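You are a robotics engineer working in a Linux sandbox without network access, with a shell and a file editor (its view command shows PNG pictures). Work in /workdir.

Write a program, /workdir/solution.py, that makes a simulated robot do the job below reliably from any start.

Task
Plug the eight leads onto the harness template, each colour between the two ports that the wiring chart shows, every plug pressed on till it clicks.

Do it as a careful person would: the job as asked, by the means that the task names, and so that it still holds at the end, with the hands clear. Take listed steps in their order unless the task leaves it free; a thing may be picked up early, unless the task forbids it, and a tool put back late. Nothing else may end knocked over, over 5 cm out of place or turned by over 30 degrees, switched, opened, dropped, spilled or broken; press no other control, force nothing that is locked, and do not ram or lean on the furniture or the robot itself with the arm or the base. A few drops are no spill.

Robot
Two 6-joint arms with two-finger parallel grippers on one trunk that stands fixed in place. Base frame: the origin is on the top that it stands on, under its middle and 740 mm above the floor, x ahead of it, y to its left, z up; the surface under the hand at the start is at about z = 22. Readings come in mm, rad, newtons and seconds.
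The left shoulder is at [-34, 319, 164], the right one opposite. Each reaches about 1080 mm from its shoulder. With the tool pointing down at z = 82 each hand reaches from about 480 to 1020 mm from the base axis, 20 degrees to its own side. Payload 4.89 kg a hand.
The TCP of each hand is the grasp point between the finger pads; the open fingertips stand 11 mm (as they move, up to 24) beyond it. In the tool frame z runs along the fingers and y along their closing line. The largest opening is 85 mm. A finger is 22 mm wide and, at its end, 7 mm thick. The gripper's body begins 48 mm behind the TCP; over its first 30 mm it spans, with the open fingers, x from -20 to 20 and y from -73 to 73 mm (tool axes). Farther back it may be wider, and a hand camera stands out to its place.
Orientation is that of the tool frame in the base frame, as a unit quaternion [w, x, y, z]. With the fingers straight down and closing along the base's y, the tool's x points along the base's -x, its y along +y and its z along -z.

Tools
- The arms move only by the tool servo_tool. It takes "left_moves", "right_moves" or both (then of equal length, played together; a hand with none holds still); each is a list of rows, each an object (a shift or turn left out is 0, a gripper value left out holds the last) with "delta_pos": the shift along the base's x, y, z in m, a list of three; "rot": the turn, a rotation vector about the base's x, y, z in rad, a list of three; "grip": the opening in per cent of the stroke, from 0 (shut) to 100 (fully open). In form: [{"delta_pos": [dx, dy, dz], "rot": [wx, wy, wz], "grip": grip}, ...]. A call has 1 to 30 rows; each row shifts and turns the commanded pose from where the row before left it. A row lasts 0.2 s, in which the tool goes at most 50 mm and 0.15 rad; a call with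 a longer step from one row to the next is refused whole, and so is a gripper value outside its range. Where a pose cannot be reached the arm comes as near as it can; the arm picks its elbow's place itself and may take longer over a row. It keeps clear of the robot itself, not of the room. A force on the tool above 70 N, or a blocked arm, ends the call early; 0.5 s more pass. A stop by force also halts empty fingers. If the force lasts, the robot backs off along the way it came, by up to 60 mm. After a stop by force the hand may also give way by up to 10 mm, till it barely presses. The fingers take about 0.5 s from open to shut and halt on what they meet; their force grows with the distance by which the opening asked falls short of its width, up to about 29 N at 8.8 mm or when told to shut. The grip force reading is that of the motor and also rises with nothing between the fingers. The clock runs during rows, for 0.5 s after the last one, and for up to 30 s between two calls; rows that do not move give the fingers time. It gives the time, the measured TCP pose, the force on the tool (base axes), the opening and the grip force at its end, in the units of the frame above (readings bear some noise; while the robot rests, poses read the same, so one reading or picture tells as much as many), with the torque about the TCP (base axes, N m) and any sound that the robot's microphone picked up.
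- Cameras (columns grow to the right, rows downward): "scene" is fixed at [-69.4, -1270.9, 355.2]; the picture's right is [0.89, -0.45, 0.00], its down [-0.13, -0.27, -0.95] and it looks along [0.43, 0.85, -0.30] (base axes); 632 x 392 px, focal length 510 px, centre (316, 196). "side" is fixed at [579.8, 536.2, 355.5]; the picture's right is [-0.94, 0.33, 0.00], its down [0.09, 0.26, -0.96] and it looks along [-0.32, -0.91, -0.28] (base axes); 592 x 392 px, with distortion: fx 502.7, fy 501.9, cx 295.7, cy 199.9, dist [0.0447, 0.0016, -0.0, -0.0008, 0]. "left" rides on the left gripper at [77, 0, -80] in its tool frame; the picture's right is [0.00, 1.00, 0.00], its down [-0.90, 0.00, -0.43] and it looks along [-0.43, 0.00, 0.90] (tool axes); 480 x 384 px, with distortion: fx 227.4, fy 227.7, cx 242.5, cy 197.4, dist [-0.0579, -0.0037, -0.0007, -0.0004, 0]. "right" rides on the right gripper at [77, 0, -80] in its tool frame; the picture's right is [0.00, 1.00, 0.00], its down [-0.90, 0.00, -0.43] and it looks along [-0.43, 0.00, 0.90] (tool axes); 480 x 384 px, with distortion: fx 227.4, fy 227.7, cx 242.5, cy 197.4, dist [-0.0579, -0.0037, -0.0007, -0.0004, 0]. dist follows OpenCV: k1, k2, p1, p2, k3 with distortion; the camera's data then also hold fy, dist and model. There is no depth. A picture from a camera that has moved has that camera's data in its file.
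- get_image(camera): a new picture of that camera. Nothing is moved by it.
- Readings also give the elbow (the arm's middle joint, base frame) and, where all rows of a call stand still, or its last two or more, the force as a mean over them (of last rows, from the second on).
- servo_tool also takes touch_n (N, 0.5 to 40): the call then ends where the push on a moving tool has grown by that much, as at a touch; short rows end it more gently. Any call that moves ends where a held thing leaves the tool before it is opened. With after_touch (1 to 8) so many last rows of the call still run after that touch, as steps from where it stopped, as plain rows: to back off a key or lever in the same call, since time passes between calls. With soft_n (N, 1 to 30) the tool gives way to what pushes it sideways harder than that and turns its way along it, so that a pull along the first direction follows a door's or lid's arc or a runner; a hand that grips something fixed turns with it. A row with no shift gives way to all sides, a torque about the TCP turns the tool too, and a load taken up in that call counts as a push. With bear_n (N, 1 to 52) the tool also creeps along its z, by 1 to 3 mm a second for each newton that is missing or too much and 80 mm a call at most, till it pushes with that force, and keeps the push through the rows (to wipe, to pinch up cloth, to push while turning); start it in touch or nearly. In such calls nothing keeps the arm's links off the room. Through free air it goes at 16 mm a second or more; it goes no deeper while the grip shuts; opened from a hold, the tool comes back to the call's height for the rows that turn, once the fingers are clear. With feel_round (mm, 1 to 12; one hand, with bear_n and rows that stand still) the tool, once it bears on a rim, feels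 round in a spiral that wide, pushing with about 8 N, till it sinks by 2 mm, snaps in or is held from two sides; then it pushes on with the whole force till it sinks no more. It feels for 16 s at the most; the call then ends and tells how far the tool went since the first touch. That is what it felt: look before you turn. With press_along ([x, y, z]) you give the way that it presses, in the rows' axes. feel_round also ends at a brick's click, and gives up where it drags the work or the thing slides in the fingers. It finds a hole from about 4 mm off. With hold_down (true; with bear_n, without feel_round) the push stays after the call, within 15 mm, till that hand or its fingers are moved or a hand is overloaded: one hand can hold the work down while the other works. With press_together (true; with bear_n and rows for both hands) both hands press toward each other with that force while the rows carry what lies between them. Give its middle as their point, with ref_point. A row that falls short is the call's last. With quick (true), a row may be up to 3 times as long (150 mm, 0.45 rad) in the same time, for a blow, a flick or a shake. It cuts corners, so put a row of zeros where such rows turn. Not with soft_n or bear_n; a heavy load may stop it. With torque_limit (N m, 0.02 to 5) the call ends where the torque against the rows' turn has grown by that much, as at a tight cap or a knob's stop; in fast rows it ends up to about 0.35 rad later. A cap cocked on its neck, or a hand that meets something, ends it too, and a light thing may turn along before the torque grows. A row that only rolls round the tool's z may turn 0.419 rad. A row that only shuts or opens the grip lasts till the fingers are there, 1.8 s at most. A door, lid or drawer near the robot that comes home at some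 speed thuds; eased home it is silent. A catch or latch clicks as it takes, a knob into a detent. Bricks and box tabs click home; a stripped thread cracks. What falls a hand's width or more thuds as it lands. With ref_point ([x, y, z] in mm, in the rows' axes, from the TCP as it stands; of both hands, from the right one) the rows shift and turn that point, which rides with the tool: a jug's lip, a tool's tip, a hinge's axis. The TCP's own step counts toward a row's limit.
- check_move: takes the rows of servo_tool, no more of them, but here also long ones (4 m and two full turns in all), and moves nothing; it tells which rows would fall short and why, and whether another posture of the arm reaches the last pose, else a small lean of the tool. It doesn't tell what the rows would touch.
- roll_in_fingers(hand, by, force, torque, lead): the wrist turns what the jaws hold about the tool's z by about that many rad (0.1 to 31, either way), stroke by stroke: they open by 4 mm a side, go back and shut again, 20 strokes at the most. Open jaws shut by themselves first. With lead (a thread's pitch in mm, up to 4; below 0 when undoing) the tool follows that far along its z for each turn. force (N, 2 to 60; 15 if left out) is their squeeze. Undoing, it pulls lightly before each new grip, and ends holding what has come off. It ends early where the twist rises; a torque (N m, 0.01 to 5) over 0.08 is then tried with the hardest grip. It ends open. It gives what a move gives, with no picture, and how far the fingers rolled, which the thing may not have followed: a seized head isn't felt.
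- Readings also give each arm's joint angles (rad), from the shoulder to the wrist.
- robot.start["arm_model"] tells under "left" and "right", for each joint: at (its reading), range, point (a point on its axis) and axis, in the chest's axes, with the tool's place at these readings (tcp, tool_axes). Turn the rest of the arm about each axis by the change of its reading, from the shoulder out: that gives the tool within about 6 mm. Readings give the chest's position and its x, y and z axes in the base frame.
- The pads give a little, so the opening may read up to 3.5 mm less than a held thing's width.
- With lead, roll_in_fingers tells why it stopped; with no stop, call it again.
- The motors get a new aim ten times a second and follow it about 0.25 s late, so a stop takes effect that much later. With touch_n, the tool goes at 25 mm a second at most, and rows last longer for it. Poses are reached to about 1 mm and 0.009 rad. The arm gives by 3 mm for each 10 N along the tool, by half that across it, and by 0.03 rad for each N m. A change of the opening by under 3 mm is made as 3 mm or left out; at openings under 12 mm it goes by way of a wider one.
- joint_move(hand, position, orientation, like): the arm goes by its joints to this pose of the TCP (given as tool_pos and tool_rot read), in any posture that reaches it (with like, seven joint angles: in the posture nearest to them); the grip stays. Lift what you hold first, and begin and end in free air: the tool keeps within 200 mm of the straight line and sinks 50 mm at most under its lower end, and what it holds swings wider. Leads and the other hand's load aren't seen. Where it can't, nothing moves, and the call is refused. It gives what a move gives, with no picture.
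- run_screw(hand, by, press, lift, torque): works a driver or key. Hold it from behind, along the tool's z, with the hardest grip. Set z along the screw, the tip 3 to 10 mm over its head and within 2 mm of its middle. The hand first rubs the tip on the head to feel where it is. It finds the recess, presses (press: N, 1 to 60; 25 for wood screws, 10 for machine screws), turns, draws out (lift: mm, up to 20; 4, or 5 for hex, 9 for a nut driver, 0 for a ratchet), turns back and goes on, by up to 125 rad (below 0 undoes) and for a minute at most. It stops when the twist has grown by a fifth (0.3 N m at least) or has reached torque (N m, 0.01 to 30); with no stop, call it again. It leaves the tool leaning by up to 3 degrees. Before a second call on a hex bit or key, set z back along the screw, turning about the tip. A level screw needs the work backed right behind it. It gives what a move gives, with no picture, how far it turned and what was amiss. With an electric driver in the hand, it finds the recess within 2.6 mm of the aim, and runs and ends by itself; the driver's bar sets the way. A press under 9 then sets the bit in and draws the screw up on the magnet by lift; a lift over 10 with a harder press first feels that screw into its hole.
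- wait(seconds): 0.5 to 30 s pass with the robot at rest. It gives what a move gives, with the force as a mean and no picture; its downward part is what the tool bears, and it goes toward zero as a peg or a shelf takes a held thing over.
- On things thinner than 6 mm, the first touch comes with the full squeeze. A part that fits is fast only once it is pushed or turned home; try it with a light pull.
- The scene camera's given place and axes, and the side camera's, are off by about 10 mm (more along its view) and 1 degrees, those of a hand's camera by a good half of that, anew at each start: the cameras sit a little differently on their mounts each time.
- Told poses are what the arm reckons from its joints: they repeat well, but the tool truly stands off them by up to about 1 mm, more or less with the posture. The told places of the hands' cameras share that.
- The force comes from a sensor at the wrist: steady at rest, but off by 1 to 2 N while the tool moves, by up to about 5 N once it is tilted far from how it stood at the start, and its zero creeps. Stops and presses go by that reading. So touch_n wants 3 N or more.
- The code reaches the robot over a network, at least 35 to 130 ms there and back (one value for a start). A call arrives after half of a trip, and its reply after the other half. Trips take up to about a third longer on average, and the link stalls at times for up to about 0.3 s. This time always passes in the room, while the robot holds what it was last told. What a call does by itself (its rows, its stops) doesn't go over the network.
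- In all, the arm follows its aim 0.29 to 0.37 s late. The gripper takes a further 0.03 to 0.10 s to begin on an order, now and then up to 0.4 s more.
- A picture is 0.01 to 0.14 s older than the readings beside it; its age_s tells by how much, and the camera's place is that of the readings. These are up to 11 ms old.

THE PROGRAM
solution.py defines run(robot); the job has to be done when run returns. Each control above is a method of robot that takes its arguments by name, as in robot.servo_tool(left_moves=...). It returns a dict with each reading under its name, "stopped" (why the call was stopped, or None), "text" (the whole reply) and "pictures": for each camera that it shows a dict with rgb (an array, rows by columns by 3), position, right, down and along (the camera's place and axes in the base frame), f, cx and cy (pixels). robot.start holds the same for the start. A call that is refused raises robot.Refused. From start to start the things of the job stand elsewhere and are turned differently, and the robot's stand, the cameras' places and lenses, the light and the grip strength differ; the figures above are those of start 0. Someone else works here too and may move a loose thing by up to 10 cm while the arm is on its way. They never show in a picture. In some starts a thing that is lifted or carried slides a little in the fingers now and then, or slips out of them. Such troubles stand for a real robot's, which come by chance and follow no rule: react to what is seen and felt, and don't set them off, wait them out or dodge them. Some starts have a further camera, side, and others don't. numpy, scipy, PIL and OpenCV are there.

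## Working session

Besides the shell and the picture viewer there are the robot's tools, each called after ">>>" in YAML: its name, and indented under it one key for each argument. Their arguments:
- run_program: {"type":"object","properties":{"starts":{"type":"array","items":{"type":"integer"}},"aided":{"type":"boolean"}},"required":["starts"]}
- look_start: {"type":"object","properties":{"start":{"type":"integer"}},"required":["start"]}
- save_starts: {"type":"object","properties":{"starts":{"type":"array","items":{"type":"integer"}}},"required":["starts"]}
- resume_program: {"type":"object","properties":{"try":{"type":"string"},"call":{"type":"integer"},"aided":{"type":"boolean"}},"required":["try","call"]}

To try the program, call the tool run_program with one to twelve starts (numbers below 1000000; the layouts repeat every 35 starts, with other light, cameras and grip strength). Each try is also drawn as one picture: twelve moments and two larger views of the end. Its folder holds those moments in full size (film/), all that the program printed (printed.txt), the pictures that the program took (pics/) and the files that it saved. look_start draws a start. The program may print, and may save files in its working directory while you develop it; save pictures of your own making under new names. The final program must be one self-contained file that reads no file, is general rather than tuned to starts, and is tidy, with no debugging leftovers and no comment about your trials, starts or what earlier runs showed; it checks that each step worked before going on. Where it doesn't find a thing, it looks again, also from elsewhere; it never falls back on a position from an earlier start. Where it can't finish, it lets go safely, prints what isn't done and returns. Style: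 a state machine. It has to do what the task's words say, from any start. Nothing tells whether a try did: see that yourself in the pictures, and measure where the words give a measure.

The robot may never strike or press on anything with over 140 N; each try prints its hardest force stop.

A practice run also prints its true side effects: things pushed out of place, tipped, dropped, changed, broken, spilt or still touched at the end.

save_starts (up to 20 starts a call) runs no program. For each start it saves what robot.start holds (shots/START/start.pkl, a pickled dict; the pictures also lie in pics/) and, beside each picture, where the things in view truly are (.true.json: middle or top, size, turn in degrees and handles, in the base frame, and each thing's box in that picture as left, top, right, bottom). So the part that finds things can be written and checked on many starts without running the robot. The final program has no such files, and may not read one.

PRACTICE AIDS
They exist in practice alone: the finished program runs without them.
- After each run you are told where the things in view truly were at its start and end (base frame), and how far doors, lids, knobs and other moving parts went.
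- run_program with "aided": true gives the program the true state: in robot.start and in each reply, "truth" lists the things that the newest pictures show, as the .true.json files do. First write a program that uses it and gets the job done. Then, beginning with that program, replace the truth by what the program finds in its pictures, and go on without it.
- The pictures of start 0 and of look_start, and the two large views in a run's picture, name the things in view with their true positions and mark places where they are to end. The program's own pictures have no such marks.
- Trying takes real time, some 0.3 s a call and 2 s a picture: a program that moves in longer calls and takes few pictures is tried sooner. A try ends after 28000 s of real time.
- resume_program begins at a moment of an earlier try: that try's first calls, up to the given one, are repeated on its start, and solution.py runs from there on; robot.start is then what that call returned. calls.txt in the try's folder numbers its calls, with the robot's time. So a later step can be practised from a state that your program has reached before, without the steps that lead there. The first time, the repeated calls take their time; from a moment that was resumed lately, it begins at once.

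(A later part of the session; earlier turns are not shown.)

```bash
cd /workdir/dev/parts; cat p6_plan.py
```

```text
# ---------------------------------------------------------------- grasps

@dataclass
class Grasp:
    """A hold on a plug, and how the plug then sits in the hand."""
    pose: np.ndarray
    opening: float
    mouth: np.ndarray   # from the fingertips, in tool axes; of a loose hold, the point that is set on the bench
    pitch: float        # at which the held plug is upright; of a loose hold, at which it is put down
    stub: float         # the stub's heading from the yaw, at that pitch
    cost: float
    cover: float = 0.0  # the length of the body between the pads; 0 of a loose hold

    @property
    def firm(self):
        return self.cover >= 10.5

    def over(self, place, yaw):
        """The pose that holds the plug upright with its mouth at that place."""
        return np.r_[place - tool_axes([0, 0, 0, yaw, self.pitch]) @ self.mouth, yaw, self.pitch]

    def stub_at(self, poses):
        """The end of the held plug's stub, and its direction, at these poses."""
        upright, axes = tool_axes([0, 0, 0, 0, self.pitch]), tool_axes(poses)
        way = axes @ (level(self.stub) @ upright)
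        return poses[..., :3] + axes @ (self.mouth + STUB_HEIGHT * upright[2]) + STUB_REACH * way, way


def hold_across(plug, yaw, pitch):
    """The grasp at that yaw and pitch whose pads cover most of the body, or None."""
    axes = tool_axes([0, 0, 0, yaw, pitch])
    axis, stub = plug.axis @ axes, plug.stub @ axes
    axis = unit(axis * [1, 0, 1])
    middles = np.stack(np.meshgrid(np.arange(-12, 12.1, 0.5), 0, np.arange(-12, 8.1, 0.5)), -1).reshape(-1, 3)
    corners = np.array([[-FINGER_HALF_WIDTH, 0, 0], [FINGER_HALF_WIDTH, 0, 0]]) - middles[:, None]
    lying, in_the_way = plug.tilt > 60, abs(stub[1]) > 0.7
    if lying and abs(stub[1]) > 0.45:
        return None
    fits = plug.middle[2] + (corners @ axes[2]).min(1) >= (1.5 if lying else 4.5)
    fits &= BODY_MIDDLE + (corners @ axis).min(1) >= (1.0 if lying else 4.0)
    if in_the_way:
        fits &= middles[:, 2] + axis[2] * (STUB_HEIGHT - BODY_MIDDLE) >= STUB_RADIUS + 0.2
    line = middles[:, None] + axis * (np.arange(COLLAR_HEIGHT + 0.5, HEIGHT) - BODY_MIDDLE)[:, None]
    covered = ramp(np.minimum(-line[..., 2], FINGER_HALF_WIDTH - abs(line[..., 0])), 0, 3).sum(1)
    covered = np.where(fits, covered - 0.01 * abs(middles[:, 0]), 0)
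    if covered.max() < 2.5:
        return None
    middle = middles[covered.argmax()]
    upright = np.degrees(np.arctan2(axis[0], -axis[2]))
    stub = tool_axes([0, 0, 0, 0, upright]) @ stub
    askew = np.degrees(np.arcsin(min(abs(stub[1]), 1)))
    if not in_the_way:
        stub[1] = np.clip(stub[1], -0.45 * abs(stub[0]), 0.45 * abs(stub[0]))
    cost = (14 - covered.max()) / 5 + (upright / 30) ** 2 + (min(askew, 45) / 25) ** 2
    return Grasp(np.r_[plug.middle - axes @ middle, yaw, pitch], 30.0 + 6 * (askew > 30), middle - axis * BODY_MIDDLE,
                 upright, heading(stub), cost, covered.max())


def across_grasps(hand, plug):
    """The grasps across a plug's body that the arm and the room allow, and from which it can be turned upright."""
    if plug.tilt < 25:
        yaws = heading(plug.stub) + np.array([0, -20, 20, -40, 40, -65, 65, 90])
        leans = (0, -15, 15, -30, 25, 35, 45)
    else:
        yaws, leans = heading(plug.axis) + np.array([0, -10, 10]), (-35, -30, -25, -15, 0, 15, 30, 45, 50, 55, 60)
    grasps = []
    for yaw, lean in itertools.product(hand.nearest_turn(plug.middle, np.r_[yaws, yaws + 180]), leans):
        pitch = lean + np.degrees(np.arctan2(plug.axis @ level(yaw), plug.axis[2]))
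        grasp = hold_across(plug, yaw, pitch) if -41 < pitch < 66 else None
        if grasp:
            grasp.cost += (plug.axis @ level(yaw + 90) / 0.15) ** 2 * (plug.tilt >= 25)
            grasp.cost += 4 * ramp(pitch, 35, 50) * (not grasp.firm)
            grasps.append(grasp)
    return with_room(hand, grasps)


def end_pinches(hand, plug):
    """Holds on the top end of a lying plug, clear of its stub, from which it is put down all but upright."""
    yaw, pitch = hand.nearest_turn(plug.middle, heading(plug.axis) + 180), -6.0
    axes, grasps = tool_axes([0, 0, 0, yaw, pitch]), []
    edge = plug.at(STUB_HEIGHT + STUB_RADIUS + TUNE["gap"])
    tip = np.r_[edge[:2], max(edge[2] - 1, RADIUS)] + FINGER_HALF_WIDTH * axes[:, 0] + 3.7 * axes[:, 2]
    for final in TUNE["finals"]:
        final_axes = tool_axes([0, 0, 0, yaw, final])
        turned = final_axes @ axes.T @ plug.axes
        foot = (plug.middle - tip) @ axes + lowest_point(np.zeros(3), turned) * final_axes[2]
        grasps.append(Grasp(np.r_[tip, yaw, pitch], 24.0, foot, final, heading(turned[:, 0]) - yaw, (74 - final) / 3, 4.0))
    return with_room(hand, grasps, narrowings=(0, 3))


def with_room(hand, grasps, narrowings=(0, 6)):
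    """Those grasps that the hand can come down to and shut in, dearer where it is tight."""
    kept = []
    for grasp in grasps:
        if hand.margin(grasp.pose, 2 * RADIUS, skip=("pins",))[0] < 0:
            continue
        for narrower in narrowings:
            room = hand.margin([grasp.pose, shifted(grasp.pose, 40 * UP)], grasp.opening - narrower).min()
            if room > 0.5:
                grasp.opening -= narrower
                grasp.cost += narrower / 6 + 2 * ramp(room, 5, 0)
                kept.append(grasp)
                break
    return sorted(kept, key=lambda g: g.cost)


def loose_grasps(hand, plug, floor=0.0):
    """Grasps that will lift a plug though not turn it upright. One on its head is put down with its stub up."""
    grasps, on_head = [], plug.tilt > 120
    for turn, pitch in itertools.product(range(0, 360, 90 if 60 < plug.tilt < 120 else 20), (0, -20, 20, -35, 35)):
        yaw = hand.nearest_turn(plug.middle, heading(plug.axis) + turn)
        final = np.clip(pitch - 90 * on_head * np.sign(plug.stub @ level(yaw)), -40, 60)
        axes, final_axes = tool_axes([0, 0, 0, yaw, pitch]), tool_axes([0, 0, 0, yaw, final])
        corner, final_corner = FINGER_HALF_WIDTH * abs(np.sin(np.radians([pitch, final])))
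        turned = final_axes @ axes.T @ plug.axes
        cost = 4 * (plug.stub @ axes[:, 1]) ** 2 + (9 - abs(final - pitch) / 10 if on_head else (pitch / 20) ** 2)
        for aside in (0, -6, 6):
            tip = np.r_[plug.middle[:2], floor + max(3.2 + 0.8 * corner, 2 + corner)] + aside * level(yaw)
            middle = (plug.middle - tip) @ axes
            height = max(-lowest_point(np.zeros(3), turned), middle @ final_axes[2] + final_corner + 2)
            grasps.append(Grasp(np.r_[tip, yaw, pitch], 36.0, middle - height * final_axes[2], final,
                                heading(-turned[:, 2] if on_head else plug.stub) - yaw, cost + abs(aside) / 4))
    return with_room(hand, grasps)


# ---------------------------------------------------------------- leads

def arc_headings(chord, length, side):
    """A cord's heading all along it, if it bows in an arc to the left (1) or the right (-1) of its chord."""
    half = brentq(lambda a: np.sin(a) / a - min(np.linalg.norm(chord) / length, 0.99), 0.01, np.pi)
    return heading(chord) + side * np.degrees(half) * np.linspace(1, -1, 40)


def arc(start, end, length, side):
    return start + np.cumsum(level(arc_headings(end - start, length, side)), 0) * length / 40


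@dataclass
class Lead:
    colour: str
    ports: dict                                  # name -> place of the pin's foot
    seated: dict = field(default_factory=dict)   # name -> heading of the plug's stub
    side: int = 1                                # the cord is to bow left (1) or right of the way between the ports
    buried: float = 0.0                          # above 0 once another cord was seen to lie across it
    kinked: float = 0.0                          # the length that kinks take from it, raised when it gets taut
    moves: int = 0                               # how often its next plug was set aside
    setbacks: int = 0
    lost: int = 0                                # how often in a row none of its plugs was found
    failures: list = field(default_factory=list)  # the poses of grasps that came to nothing
    shunned: np.ndarray = None                   # the place of a plug by which the lead would not come free

    @property
    def span(self):
        first, second = self.ports.values()
        return second - first

    @property
    def length(self):
        return np.linalg.norm(self.span) + SLACK - self.kinked

    @property
    def free_ports(self):
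        return [name for name in self.ports if name not in self.seated]

    @property
    def anchor(self):
        return self.ports[next(iter(self.seated))] + UP * STUB_HEIGHT

    def reaches(self, place):
        return not self.seated or np.linalg.norm(place - self.anchor) < self.length + self.kinked + 25

    def shuns(self, place):
        return self.shunned is not None and np.linalg.norm((place - self.shunned)[:2]) < 25

    def warily(self, grasps):
        """The grasps, best first, made dearer where they are like one that failed."""
        for grasp in grasps:
            grasp.cost += 3 * sum((abs(grasp.pose - pose) < (15, 15, 15, 25, 18)).all() for pose in self.failures)
        return sorted(grasps, key=lambda grasp: grasp.cost)

    def bow(self, side):
        return arc(*self.ports.values(), self.length, side)

    def stub_wish(self, port):
        """The heading that the stub at that port should have for the cord to bow as planned."""
        first, *_, last = arc_headings(self.span, self.length, 0.85 * self.side)
        return first if port == next(iter(self.ports)) else last + 180

    def turn_wish(self, plug, port):
        """How far to turn the second plug on its way so that the cord gets no twist."""
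        def bend(place, stub):
            chord = heading(place - self.anchor)
            return wrap(chord - next(iter(self.seated.values()))) + wrap(stub + 180 - chord)
        return bend(self.ports[port], self.stub_wish(port)) - bend(plug.middle, heading(plug.stub))

    def slack(self, grasp, poses):
        """The length of cord to spare between the seated plug and the held one."""
        fixed = level(next(iter(self.seated.values())))
        end, held = grasp.stub_at(poses)
        chord = end - self.anchor - STUB_REACH * fixed
        bends = np.arccos(np.clip([unit(chord) @ fixed, -(unit(chord) * held).sum(-1)], -1, 1))
        return self.length - 2 * STUB_REACH - np.linalg.norm(chord, axis=-1) - 9 * (bends - np.sin(bends)).sum(0)


@dataclass
class Plan:
    """What to do with a plug: seat it at a port with that yaw or, without a port, put it down at that pose."""
    plug: Plug
    grasp: Grasp
    cost: float
    port: str = None
    yaw: float = None
    pose: np.ndarray = None
    spot: np.ndarray = None   # where the lead's other plug is to rest till its turn
    way: list = None          # the way on which it is set there


def plan_seating(hand, lead, plug, grasps, port):
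    """The best of these grasps for seating a plug at a port, with the yaw there, or None."""
    place, wish, best = lead.ports[port], lead.stub_wish(port), None
    astray = np.array([0, -12, 12, -25, 25, -40, 40, -55, 55, -75, 75, -100, 100, -130, 130, 180])
    for grasp in grasps:
        if best and grasp.cost > best.cost:
            break
        yaws = hand.nearest_turn(place, wish + astray - grasp.stub)
        poses = [grasp.over(place + UP * height, yaw) for height in (2, HOVER, 110) for yaw in yaws]
        room = hand.margin(poses, RELEASE, skip=("pins",)).reshape(3, -1).min(0)
        costs = grasp.cost + np.minimum((astray / 35) ** 2, abs(astray) / 20) + 2 * ramp(room, 8, 0)
        costs += 2 * ramp(hand.leeway(poses[:len(yaws)], PUSH), 3, -3)
        if lead.seated:
            twist = abs(yaws - astray - grasp.pose[3] - lead.turn_wish(plug, port))
            costs += 4 * ramp(twist, 150, 300)
        costs[room < 1.5] = np.inf
        if costs.min() < (best.cost if best else np.inf):
            best = Plan(plug, grasp, costs.min(), port, yaws[costs.argmin()])
    return best


def spot_costs(hand, elbow_room, spots):
    """How ill suited these places on the bench are for putting a plug down and taking it up again."""
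    room = hand.room
    from_base = np.linalg.norm((spots - hand.arm.shoulder)[..., :2], axis=-1)
    solid = room.gap(spots + UP * 20, skip=set(room.layers) - {"clutter"})
    return (5 * ramp(elbow_room[room.cells(spots)], 36, 0) ** 2 + 14 * ramp(room.beside("board", spots), 70, 0) ** 2
            + 14 * ramp(solid, 110, 0) ** 2 + 14 * ramp(room.beside("edge", spots), 70, 0) ** 2
            + 8 * ramp(from_base, 340, 200) ** 2)


def best_apart(spots, costs, count, gap):
    """(cost, spot) of the cheapest spots that lie that far apart."""
    spots, costs, best = spots.reshape(-1, 3), costs.flatten(), []
    for _ in range(count):
        best.append((costs.min(), spots[costs.argmin()]))
        costs[np.linalg.norm(spots - best[-1][1], axis=1) < gap] += 1000
    return best


def resting_spots(hand, elbow_room, lead, port, wish):
    """(cost, spot) of places where the second plug may rest, best in the wished heading from the first one's port."""
    turns, shares = np.meshgrid(np.arange(-180, 180, 4.0), np.arange(0.55, 0.88, 0.04))
    ways = level(wish + turns)
    spots = lead.ports[port] * [1, 1, 0] + ways * shares[..., None] * lead.length
    costs = sum(spot_costs(hand, elbow_room, spots + ways * by) for by in (0, DRAG)) * 0.6
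    return best_apart(spots, costs + (turns / 70) ** 2 + 5 * (0.87 - shares), 8, 28)


def plan_lay_out(hand, elbow_room, lead, plan):
    """Adds to a first plug's plan how the hanging one is set down and dragged upright; tells whether it can be."""
    grasp, port, length = plan.grasp, lead.ports[plan.port], lead.length
    hover = grasp.over(port + UP * HOVER, plan.yaw)
    stations = [(OVERHANG - DRAG, length + 60), (OVERHANG - DRAG, length - 18), (0.36 * length - DRAG, 0.93 * length - 12),
                (0.57 * length - 0.7 * DRAG, 0.82 * length - 9), (0.75 * length - 0.3 * DRAG, 0.66 * length - 6),
                (0.87 * length, 0.5 * length - 3)]
    options = itertools.product(resting_spots(hand, elbow_room, lead, plan.port, plan.yaw + grasp.stub),
                                ((1, 0), (0.8, 0.5), (0.5, 2), (0, 4)), ((6, 0), (5, 0.3), (3, 1.5)))
    for cost, spot, share, last in sorted(((a + b + c, spot, share, last) for (a, spot), (share, b), (last, c) in options),
                                          key=lambda option: option[0]):
        yaw = plan.yaw + share * wrap(heading(spot - port) - plan.yaw - grasp.stub)
        way = [grasp.over(spot - level(yaw + grasp.stub) * back + UP * height, yaw) for back, height in stations[:last]]
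        way += [np.r_[hover[:2], max(0.4 * length, hover[2]), hover[3:]], hover]
        if hand.margin(way, RELEASE).min() > 1 and hand.margin(hand.steps(way, 100), RELEASE).min() > 1:
            plan.cost, plan.spot, plan.way = plan.cost + cost, spot, way
            return True
    return False


def plan_drawing(hand, lead, plug, other):
    """The way on which the held plug draws its cord out from under the template; empty if it lies clear of it."""
    room, chord = hand.room, (plug.middle - other) * [1, 1, 0]
    side = np.sign(wrap(heading(plug.stub) - heading(-chord)))
    lies = np.vstack([arc(plug.middle, other, lead.length, side), np.linspace(plug.middle, other)])
    if room.beside("board", lies).min() > 6:
        return []
    along = np.arange(15, lead.length, 5.0)
    for turn in sorted(np.arange(-120, 121, 6.0), key=abs):
        if (room.beside("board", other + along[:, None] * level(heading(chord) + turn)) < np.minimum(0.3 * along, 30)).any():
            continue
        share = np.linspace(0, 1, 7)[1:]
        radii = np.linalg.norm(chord) + share ** 3 * (lead.length - 8 - np.linalg.norm(chord))
        shifts = radii[:, None] * level(heading(chord) + share * turn) - chord
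        way = [shifted(hand.pose, shift) for shift in shifts]
        if hand.margin(hand.steps([hand.pose] + way, 100), RELEASE, skip=("loose",)).min() > 1:
            return way
    return []


def plan_setting(hand, elbow_room, lead, plug, grasp, near, cord):
    """The plan to put a plug down near a place, with its stub toward a point of its cord, or None."""
    spots = (near * [1, 1, 0] + box_grid((-180, 181, -180, 181), 9.0)).reshape(-1, 3)
    costs = spot_costs(hand, elbow_room, spots) + np.linalg.norm((spots - near)[:, :2], axis=1) / 30
    costs += 6 * ramp(hand.room.beside("loose", spots), 35, 5) + 50 * (hand.room.beside("board", spots) < 15)
    if lead.seated:
        costs += 50 * ramp(np.linalg.norm(spots - lead.anchor, axis=1), lead.length - 35, lead.length + 15)
    best, turns = None, np.arange(-140, 141, 20.0)
    for cost, spot in best_apart(spots, costs, 14, 17):
        yaws = hand.nearest_turn(spot, heading(cord - spot) + turns - grasp.stub)
        poses = np.array([grasp.over(spot, yaw) for yaw in yaws])
        room = np.minimum(*(hand.margin(poses + [0, 0, height, 0, 0], grasp.opening) for height in (1, 45)))
        costs = grasp.cost + cost + (turns / 55) ** 2 + ((yaws - grasp.pose[3]) / 120) ** 2 + 1000 * (room < 3)
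        if costs.min() < (best.cost if best else 1000):
            best = Plan(plug, grasp, costs.min(), pose=poses[costs.argmin()])
    return best


def plan_swing(hand, lead, grasp, hover):
    """A way for the second plug to its pin on which the cord is neither taut nor trailing."""
    share = np.linspace(0, 1, 15)[:, None]
    hump = np.minimum(1, 4 * np.minimum(share, 1 - share))
    outward = unit(((hand.pose + hover)[:3] / 2 - hand.arm.shoulder) * [1, 1, 0])
    heights = np.arange(max(hover[2], 65), 340, 4.0)
    for out, lean, late in itertools.product((0, 35, 70, -35), (hover[4], 0, 20), (1, 2, 0.5)):
        way = hand.pose + (hover - hand.pose) * share
        way[:, :3] += hump * out * outward
        way[:, 3:4] = hand.pose[3] + (hover[3] - hand.pose[3]) * share ** late
        way[:, 4:] += hump * (lean - way[:, 4:])
        slack = lead.slack(grasp, (way * [1, 1, 0, 1, 1])[:, None] + heights[:, None] * [0, 0, 1, 0, 0])
        way[:, 2] = heights[np.maximum((slack > 42).sum(1) - 1, 0)]
        way = list(way[1:]) + [hover]
        poses = hand.steps([hand.pose] + way, 60, 25)[1:]
        if hand.margin(poses, RELEASE).min() > 1.5 and lead.slack(grasp, poses[4:]).min() > 0:
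            return way
    raise Stuck("the cord allows no way to the port")
```

```bash
cd /workdir/dev/parts; cat p7_job.py
```

```text
# ---------------------------------------------------------------- the job

class State(Enum):
    MAKE_ROOM = auto()
    FIND_TEMPLATE = auto()
    READ_CHART = auto()
    SURVEY = auto()
    CHOOSE = auto()
    LOCATE = auto()
    SEARCH = auto()
    PICK = auto()
    SET_ASIDE = auto()
    LAY_OUT = auto()
    BRING = auto()
    PLUG_IN = auto()
    PRESS = auto()
    CHECK = auto()
    RECOVER = auto()
    WITHDRAW = auto()
    REPORT = auto()
    DONE = auto()


HANDLING = (State.PICK, State.SET_ASIDE, State.LAY_OUT, State.BRING, State.PLUG_IN, State.PRESS)


class Job:
    """The state machine: each state is the method of its name, and gives the next state."""

    def __init__(self, robot):
        self.robot, self.hand = robot, Hand(robot)
        self.eyes, self.room = Eyes(self.hand), self.hand.room
        self.leads, self.lead = [], None
        self.plan = None
        self.haven = None                 # near where the held plug may be put down, and a point of its cord
        self.resume = State.MAKE_ROOM     # where to go on after a setback
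        self.failed, self.setbacks = None, 0

    @property
    def grasp(self):
        return self.plan and self.plan.grasp

    def run(self):
        state = State.MAKE_ROOM
        while state is not State.DONE:
            try:
                self.robot.note("==", state.name, self.lead and self.lead.colour)  #D
                state = getattr(self, state.name.lower())()
            except (Stuck, self.robot.Refused):
                self.robot.trouble(state.name, self.lead and self.lead.colour)  #D
                self.failed, self.setbacks = state, self.setbacks + 1
                if state is State.WITHDRAW:
                    state = State.REPORT
                else:
                    state = State.RECOVER if self.setbacks < ALL_PATIENCE + 5 else State.WITHDRAW

    # -------------------------------------------------------- getting to know the bench

    def make_room(self):
        """Takes the left hand up and out of the right arm's way."""
        shift = (PARKED - self.hand.reply["left_tool_pos"]) / 1000
        count = int(np.linalg.norm(shift) / 0.048) + 1
        self.hand.reply = self.robot.servo_tool(left_moves=[{"delta_pos": list(shift / count)}] * count)
        if np.linalg.norm(PARKED - self.hand.reply["left_tool_pos"]) > 50:
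            raise Stuck("the left hand is still in the way")
        return State.FIND_TEMPLATE

    def find_template(self):
        self.resume = State.FIND_TEMPLATE
        self.eyes.find_board()
        self.robot.keep("cal", (self.eyes.board, self.hand.mount, self.eyes.balance))  #D
        return State.READ_CHART

    def read_chart(self):
        self.eyes.find_wiring()
        self.leads = [Lead(colour, {name: on_board(self.eyes.board, [*PORTS[name], DISC_TOP - BOARD_TOP])
                                    for name in names}) for colour, names in self.eyes.wiring.items()]
        self.map_things()
        return State.SURVEY

    def survey(self):
        self.resume = State.SURVEY
        self.eyes.references = self.eyes.board_views()
        self.robot.keep("board", ("empty", self.robot.pics(len(self.eyes.stations))))  #D
        self.eyes.survey()
        e = self.eyes; self.robot.keep("survey", (e.bench.copy(), e.bare.copy(), dict(e.loose), self.room.layers["clutter"][1] < 0, e.chart))  #D
        self.resume = State.CHOOSE
        return State.CHOOSE

    def seats(self):
        return [lead.ports[port] for lead in self.leads for port in lead.seated]

    def map_things(self, but=None):
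        """Puts the pins and the plugs into the room's maps, but for the plug at that place."""
        self.room.put_posts("pins", PIN_TOP, 3, [lead.ports[p] for lead in self.leads for p in lead.free_ports])
        self.room.put_posts("seated", DISC_TOP + HEIGHT, RADIUS, self.seats())
        self.room.put_posts("loose", HEIGHT, RADIUS + 2, [p for places in self.eyes.loose.values() for p in places
                                                          if but is None or np.linalg.norm((p - but)[:2]) > 9])

    # -------------------------------------------------------- what to take next

    def choose(self):
        """Goes on with a lead that is half done, else takes one that lies on top and can keep off the free pins."""
        if self.hand.pops:
            return State.CHECK
        options = []
        for lead in self.leads:
            if not lead.free_ports or lead.setbacks >= PATIENCE:
                continue
            pins = [other.ports[p] for other in self.leads if other is not lead for p in other.free_ports]
            elbow_room = self.eyes.elbow_room(lead.colour)
            for lead.side in [lead.side] if lead.seated else [1, -1]:
                clear = np.linalg.norm(lead.bow(lead.side)[:, None] - np.array(pins + [UP * 1000]), axis=-1).min()
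                rest = min(resting_spots(self.hand, elbow_room, lead, p, lead.stub_wish(p))[0][0] for p in lead.free_ports)
                cost = 12 * ramp(clear, 42, 0) + rest + 40 * lead.buried + 3 * lead.setbacks + 70 * lead.lost
                options.append((cost - 100 * len(lead.seated) - 20 * bool(lead.moves), lead.side, lead))
        if not options or self.setbacks >= ALL_PATIENCE:
            return State.WITHDRAW
        _, side, self.lead = min(options, key=lambda option: option[0])
        self.lead.side = side
        self.robot.note("options", *[f"{o[2].colour}{o[1]:+d}:{o[0]:.1f}" for o in sorted(options, key=lambda o: o[0])[:6]])  #D
        return State.LOCATE

    def locate(self):
        """Looks where the lead's loose plugs were last seen, and on the template if one is missing there."""
        lead, eyes = self.lead, self.eyes
        known = [p for p in eyes.loose[lead.colour] if lead.reaches(p)]
        view = eyes.glance(known[:2]) if known else None
        places = [p for p in eyes.loose[lead.colour] if lead.reaches(p)]
        if view and len(places) > 1 and not (lead.seated or lead.buried or lead.moves):
            whole = eyes.wholeness(view, lead.colour)
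            self.robot.note("whole", whole)  #D
            if whole < 0.55:
                lead.buried = 1.0 - whole
                return State.CHOOSE
        if len(places) < len(lead.free_ports) and (lead.seated or lead.setbacks) and self.plan_for_stray(0.6):
            return State.PICK
        return State.PICK if self.plan_for(places) else State.SEARCH

    def search(self):
        """Looks for the lead all over the bench and the template, and follows up mere hints of its colour."""
        lead, eyes = self.lead, self.eyes
        centre, reach = (lead.anchor, lead.length + 25) if lead.seated else (eyes.board[:3], 700)
        self.map_things()
        if lead.seated and not lead.lost and self.plan_for(eyes.hunches(lead.colour, centre, reach)):
            return State.PICK
        eyes.survey()
        self.map_things()
        places = [p for p in eyes.loose[lead.colour] if lead.reaches(p)]
        if self.plan_for(places + eyes.hunches(lead.colour, centre, reach)):
            return State.PICK
        if self.plan_for_stray(0.45 if lead.lost < 2 else 0.3):
            return State.PICK
        lead.lost += 1
        lead.setbacks += lead.lost - 1
        raise Stuck("no plug of that colour can be got at")

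    def haven_for(self, plug):
        cord = self.eyes.cord_toward(self.lead.colour, plug.middle)
        return plug.middle, plug.middle + 55 * level(heading(plug.stub)) if cord is None else cord

    def plans_for(self, plug):
        """The ways to seat a plug or, failing that, to set it aside so that it can be taken better."""
        hand, lead, elbow_room = self.hand, self.lead, self.eyes.elbow_room(self.lead.colour)
        self.map_things(but=plug.middle)
        grasps = lead.warily(across_grasps(hand, plug))
        plans = [plan_seating(hand, lead, plug, [g for g in grasps if g.firm], port) for port in lead.free_ports]
        plans = [plan for plan in plans if plan and (lead.seated or plan_lay_out(hand, elbow_room, lead, plan))]
        if not plans or plug.tilt > 60:
            pinches = lead.warily(end_pinches(hand, plug)) if 60 < plug.tilt < 120 else []
            for grasp in pinches + grasps[:2] + lead.warily(loose_grasps(hand, plug))[:2]:
                plan = plan_setting(hand, elbow_room, lead, plug, grasp, *self.haven_for(plug))
                if plan:
                    plan.cost += 8 + 42 * (not plans) + 15 * (not grasp.cover)
                    plans.append(plan)
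        for plan in plans:
            plan.cost += 200 * lead.shuns(plug.middle)
        return plans

    def plan_for(self, places):
        """Looks closely at plugs on the bench and plans for the handiest; tells whether there is one."""
        lead, eyes, plans = self.lead, self.eyes, []
        self.map_things()
        for place in sorted(places[:2], key=lambda p: 100 * lead.shuns(p) - min(self.room.gap(p[None], ("loose",))[0], 60)) + places[2:]:
            plug = eyes.examine(lead.colour, place)
            self.robot.exam(lead.colour, place, plug)  #D
            eyes.loose[lead.colour] = [p for p in eyes.loose[lead.colour] if p is not place]
            if plug:
                eyes.loose[lead.colour].append(plug.middle)
                plans += self.plans_for(plug)
                if any(plan.port and plan.grasp.cost < 2.5 and plan.cost < 50 for plan in plans):
                    break
        if plans:
            self.plan = min(plans, key=lambda plan: plan.cost)
            self.haven = self.haven_for(self.plan.plug)
            self.map_things(but=self.plan.plug.middle)
            self.robot.plan(self)  #D
        return bool(plans)

    def plan_for_stray(self, least):
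        """Plans to take a plug of the lead off the template; tells whether there is one that likely."""
        hand, lead, eyes = self.hand, self.lead, self.eyes
        likelihood, place = eyes.stray(lead.colour, self.seats())
        self.robot.note("stray", lead.colour, likelihood, place)  #D
        if likelihood < least:
            return False
        self.map_things()
        plug, elbow_room = Plug(place, np.eye(3)), eyes.elbow_room(lead.colour)
        floor = max(place[2] - 16, BOARD_TOP + 3 * (self.room.beside("pins", place) < 28))
        port = next(iter(lead.seated), min(lead.ports, key=lambda name: np.linalg.norm(lead.ports[name] - place)))
        _, near = resting_spots(hand, elbow_room, lead, port, lead.stub_wish(port))[0]
        if not lead.seated and eyes.loose[lead.colour]:
            near = 0.6 * eyes.loose[lead.colour][0] + 0.4 * place
        for grasp in lead.warily(loose_grasps(hand, plug, floor))[:5]:
            plan = plan_setting(hand, elbow_room, lead, plug, grasp, near, place)
            if plan:
                self.plan, self.haven = plan, (near, place)
                self.robot.plan(self)  #D
                return True
        return False

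    # -------------------------------------------------------- carrying a plug

    def check_hold(self):
        if self.hand.width < RADIUS:
            raise Stuck("the fingers are empty")

    def pull(self, *way, force=7):
        """Carries the plug gently along a way on which its cord may catch."""
        if self.hand.move(*way, touch_n=force):
            self.lead.kinked = min(self.lead.kinked + 20 * len(self.lead.seated), 40)
            raise Stuck("the cord is caught")
        self.check_hold()

    def let_go(self, opening):
        self.hand.grip(opening)
        self.hand.move(shifted(self.hand.pose, 32 * UP), speed=60)

    def mouth(self):
        tip, axes = self.hand.measured()
        return tip + axes @ self.grasp.mouth

    def pick(self):
        hand, grasp, lead, middle = self.hand, self.grasp, self.lead, self.plan.plug.middle
        on_template = middle[2] > BOARD_TOP
        lead.lost = 0
        hand.travel(shifted(grasp.pose, 35 * UP), opening=grasp.opening, lowest=60, rest=2)
        if hand.move(grasp.pose, speed=25, touch_n=6):
            if hand.pose[2] > grasp.pose[2] + (2.5 if grasp.cover else 6):
                raise Stuck("the fingers met something on their way down")
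            hand.move(shifted(hand.pose, (0.5 if grasp.cover else 3) * UP))
        hand.shut(gently=on_template)
        self.robot.snap("gripped", self)  #D
        self.check_hold()
        if grasp.cover and abs(hand.width - 2 * RADIUS) > 1.5:
            hand.grip(grasp.opening)
            raise Stuck("the plug lay askew in the fingers")
        self.eyes.loose[lead.colour] = [p for p in self.eyes.loose[lead.colour] if p is not middle]
        start, tight = hand.pose, 20 - self.room.beside("board", middle)
        if tight > 0 and not on_template:
            ways = level(np.arange(0, 360, 15.0))
            start = shifted(start, ways[self.room.beside("board", middle + 30 * ways).argmax()] * tight + 2 * UP)
            self.pull(start)
        if on_template:
            self.pull(shifted(start, 14 * UP), force=28)
        inward = unit((self.haven[1] - start[:3]) * [1, 1, 0]) * (tight < 0)
        self.pull(shifted(start, 15 * UP), shifted(start, 40 * UP + 6 * inward))
        if not self.plan.port:
            return State.SET_ASIDE
        return State.BRING if lead.seated else State.LAY_OUT

    def set_aside(self):
        """Puts the held plug down on the bench, upright if the hold allows, where it can be taken better."""
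        hand, lead, plan = self.hand, self.lead, self.plan
        if plan.port:
            plan = plan_setting(hand, self.eyes.elbow_room(lead.colour), lead, plan.plug, plan.grasp, *self.haven)
        if plan is None:
            raise Stuck("there is no place to put the plug down")
        self.robot.note("setting", plan.pose, "from", self.haven)  #D
        height = max(min(hand.pose[2], 85) if lead.seated else hand.pose[2], 45)
        self.pull(*hand.route(shifted(plan.pose, 20 * UP), RELEASE, height, over_board=height - 20))
        hand.move(shifted(plan.pose, -1.5 * UP), speed=15, touch_n=3)
        self.robot.note("set at", hand.pose[2] - plan.pose[2])  #D
        self.robot.snap("set", self)  #D
        place = self.mouth() * [1, 1, 0] + UP * BODY_MIDDLE
        self.eyes.loose[lead.colour].insert(0, place)
        if self.failed in (State.PICK, State.LAY_OUT) and not lead.seated:
            lead.shunned = place
        self.let_go(max(self.grasp.opening, RELEASE))
        lead.moves += 1
        lead.setbacks += lead.moves > 3
        self.failed = None
        return State.CHOOSE

    def lay_out(self):
        """Lifts the whole lead, drags its other plug upright on the bench and brings the held one over its pin."""
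        hand, plan, lead = self.hand, self.plan, self.lead
        high, down, *way = plan.way
        other = (self.eyes.loose[lead.colour] or [self.haven[1]])[0]
        drawing = plan_drawing(hand, lead, plan.plug, other) if self.eyes.loose[lead.colour] else []
        self.robot.note("layout", len(plan.way), drawing[-1:])  #D
        if drawing:
            self.pull(*drawing)
            self.haven = self.mouth(), other
            self.robot.snap("drawn", self)  #D
        peeled = np.r_[other[:2] + OVERHANG * unit((hand.pose[:3] - other)[:2]), high[2], hand.pose[3], plan.grasp.pitch]
        midway = (hand.pose + peeled) / 2 + 0.3 * (peeled - hand.pose) * [-0.6, -0.6, 0, 0, 0]
        if hand.margin(hand.steps([hand.pose, midway, peeled], 100)[2:], RELEASE).min() > 2:
            self.pull(midway, peeled)
        else:
            self.pull(hand.route(high, RELEASE, high[2], over_board=high[2] - 40)[0])
        self.eyes.lifted(lead.colour)
        for each in self.leads:
            each.buried = 0.0
        self.eyes.loose[lead.colour] = [plan.spot + UP * BODY_MIDDLE]
        self.haven = 0.65 * plan.spot + 0.35 * lead.ports[plan.port], plan.spot
        hand.travel(high, lowest=high[2], speed=130, rest=4)
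        self.check_hold()
        hand.move(down, speed=50, rest=4)
        self.pull(*way[:-2])
        hand.move(*way[-2:], speed=50, rest=2)
        return State.PLUG_IN

    def bring(self):
        """Swings the second plug over to its pin."""
        hover = self.grasp.over(self.lead.ports[self.plan.port] + UP * HOVER, self.plan.yaw)
        self.pull(*plan_swing(self.hand, self.lead, self.grasp, hover))
        self.hand.move(hover, rest=2)
        return State.PLUG_IN

    # -------------------------------------------------------- seating a plug

    def feel(self, reach):
        """Feels round for the pin and pushes; tells whether the plug sank or was held."""
        ended = self.hand.send([{}] * 3, bear_n=PUSH, feel_round=reach, press_along=[0, 0, -1]) or ""
        self.robot.note("felt", (self.mouth() - self.lead.ports[self.plan.port]) @ spin(self.plan.yaw), self.hand.clicks)  #D
        self.check_hold()
        return "sank" in ended

    def plug_in(self):
        """Feels the plug onto its pin and pushes; lets go of it once it has clicked or the pin holds it."""
        hand, grasp, plan = self.hand, self.grasp, self.plan
        aim = self.lead.ports[plan.port] + UP * (PIN_TOP - DISC_TOP + 4)
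        self.robot.snap("hover", self)  #D
        hand.clicks = 0
        for reach in (4, 7):
            self.check_hold()
            hand.move(grasp.over(aim, plan.yaw), speed=25, touch_n=5)
            sank, first = self.feel(reach), self.mouth()
            if hand.clicks or sank and (self.feel(4) and np.linalg.norm((self.mouth() - first)[:2]) < 2.5 or hand.clicks):
                self.let_go(RELEASE)
                return State.PRESS
            self.robot.snap("missed", self)  #D
            if first[2] < aim[2] - 8:
                aim = aim - 3.5 * unit((first - aim) * [1, 1, 0])
            hand.move(grasp.over(aim + 6 * UP, plan.yaw), speed=25, rest=1)
        raise Stuck("the plug does not find its pin")

    def touch_top(self, port, turn=0):
        """Brings the shut fingers down on the plug at a port; gives how far it stands proud, or None without one."""
        hand, top = self.hand, port + UP * HEIGHT
        options = np.array([(*top, yaw, pitch) for pitch in (0, 15, -15, 25, -25, 35, -35, 45)
                            for yaw in np.r_[hand.pose[3], hand.arm.bearing(top) + np.arange(-160, 161, 20)]])
        options[:, :3] += tool_axes(options)[:, :, 0] * FINGER_HALF_WIDTH * np.sign(options[:, 4:])
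        room = np.minimum(hand.margin(options + [0, 0, 4, 0, 0], 0), hand.margin(options + [0, 0, 20, 0, 0], 0))
        costs = abs(options[:, 4]) + abs(abs(options[:, 3] - hand.pose[3]) - turn) / 15 + 1000 * (room < 3)
        pose = options[np.argmin(costs + 100 * ramp(hand.leeway(options, HARDEST_PUSH), 4, -12))]
        hand.travel(shifted(pose, 15 * UP), opening=0, rest=2)
        return hand.pose[2] - pose[2] if hand.move(shifted(pose, -3 * UP), speed=12, touch_n=5) else None

    def push_home(self, proud):
        """Presses on the touched plug harder and harder, and rocks it on the way, till it clicks or is down."""
        hand, lowest = self.hand, self.hand.measured()[0][2] - proud - 2
        steps = [-2 * UP] * 5 + [3 * level(a) for a in (0.0, 180.0, 180.0, 0.0, 90.0, 270.0, 270.0, 90.0)] + [-1.5 * UP] * 6
        with contextlib.suppress(Stuck):
            for step in steps:
                if hand.clicks or hand.force[2] > HARDEST_PUSH or hand.measured()[0][2] < lowest:
                    break
                hand.move(shifted(hand.pose, step), speed=10)
        self.robot.note("pressed", hand.force, hand.measured()[0], hand.clicks)  #D

    def back_off(self):
        self.hand.move(np.r_[self.hand.pose[:2], DISC_TOP + HEIGHT + 35, self.hand.pose[3:]], speed=60, rest=1)

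    def press(self):
        """Presses on the plug's top with the shut fingers, unless it has clicked already."""
        hand, plan, lead = self.hand, self.plan, self.lead
        for turn in (0, 90):
            if hand.clicks:
                break
            proud = self.touch_top(lead.ports[plan.port], turn)
            self.robot.note("top", proud)  #D
            on_pin = proud is not None and 0.8 < proud < 8.5
            if on_pin:
                self.push_home(proud)
            self.back_off()
            if not on_pin:
                break
        if not hand.clicks:
            raise Stuck("the plug did not click")
        lead.seated[plan.port] = plan.yaw + self.grasp.stub
        lead.moves, lead.shunned, self.failed = 0, None, None
        self.robot.note("seated", lead.colour, plan.port)  #D
        if not lead.free_ports:
            self.eyes.lifted(lead.colour)
        self.map_things()
        return State.CHOOSE

    def check(self):
        """After a plug was heard to come off, feels which ones still sit and presses home those that stand proud."""
        hand = self.hand
        for lead, port in [(lead, port) for lead in self.leads for port in lead.seated]:
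            hand.clicks, proud = 0, self.touch_top(lead.ports[port])
            self.robot.note("checked", lead.colour, port, proud)  #D
            if proud is not None and proud > 1.8:
                self.push_home(proud)
            self.back_off()
            if proud is None or proud > 3.5 and not hand.clicks:
                del lead.seated[port]
                lead.setbacks += 1
        hand.pops = 0
        self.map_things()
        return State.CHOOSE

    # -------------------------------------------------------- when something goes wrong, and at the end

    def free_hand(self):
        """Lowers what the hand holds as far as it can, lets go and rises."""
        hand = self.hand
        if hand.opening == 0 and hand.width > RADIUS:
            poses = hand.pose - np.outer(np.arange(0, hand.pose[2], 4.0), [0, 0, 1, 0, 0])
            poses = poses[:np.argmax(np.r_[hand.margin(poses, RELEASE) < 6, True])]
            if len(poses):
                hand.move(poses[-1], touch_n=4)
        hand.grip(max(RELEASE, hand.width + 8))
        hand.move(shifted(hand.pose, UP * max(100 - hand.pose[2], 10)), speed=60, rest=1)

    def recover(self):
        """Puts a plug that is still held down on the bench, else frees the hand and has things looked at again."""
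        hand, lead, handled = self.hand, self.lead, self.failed in HANDLING
        self.robot.snap("trouble", self)  #D
        hand.follow()
        if lead:
            lead.setbacks += 1
        if handled:
            lead.failures.append(self.grasp.pose)
            if hand.opening == 0 and hand.width > RADIUS and self.failed is not State.SET_ASIDE:
                return State.SET_ASIDE
            if self.room.beside("board", hand.pose) > 5:
                self.eyes.loose[lead.colour].insert(0, hand.pose[:3] * [1, 1, 0] + UP * BODY_MIDDLE)
        self.free_hand()
        self.failed = None
        return self.resume

    def withdraw(self):
        self.free_hand()
        if self.leads:
            self.hand.travel(np.r_[self.eyes.board[:3] + [20, 0, 170], 0, 15], opening=STROKE, lowest=120, rest=1)
            self.eyes.board_views(); self.robot.keep("board", ("end", self.robot.pics(len(self.eyes.stations))))  #D
        return State.REPORT

    def report(self):
        missing = [f"the {lead.colour} plug at {port}" for lead in self.leads for port in lead.free_ports]
        if not self.leads:
            print("Not done: no lead is plugged on, as the template or the chart could not be read.")
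        else:
            print(f"Not done: {', '.join(missing)}." if missing else "All eight leads are plugged on.")
        return State.DONE


def run(robot):
    Job(robot).run()
```

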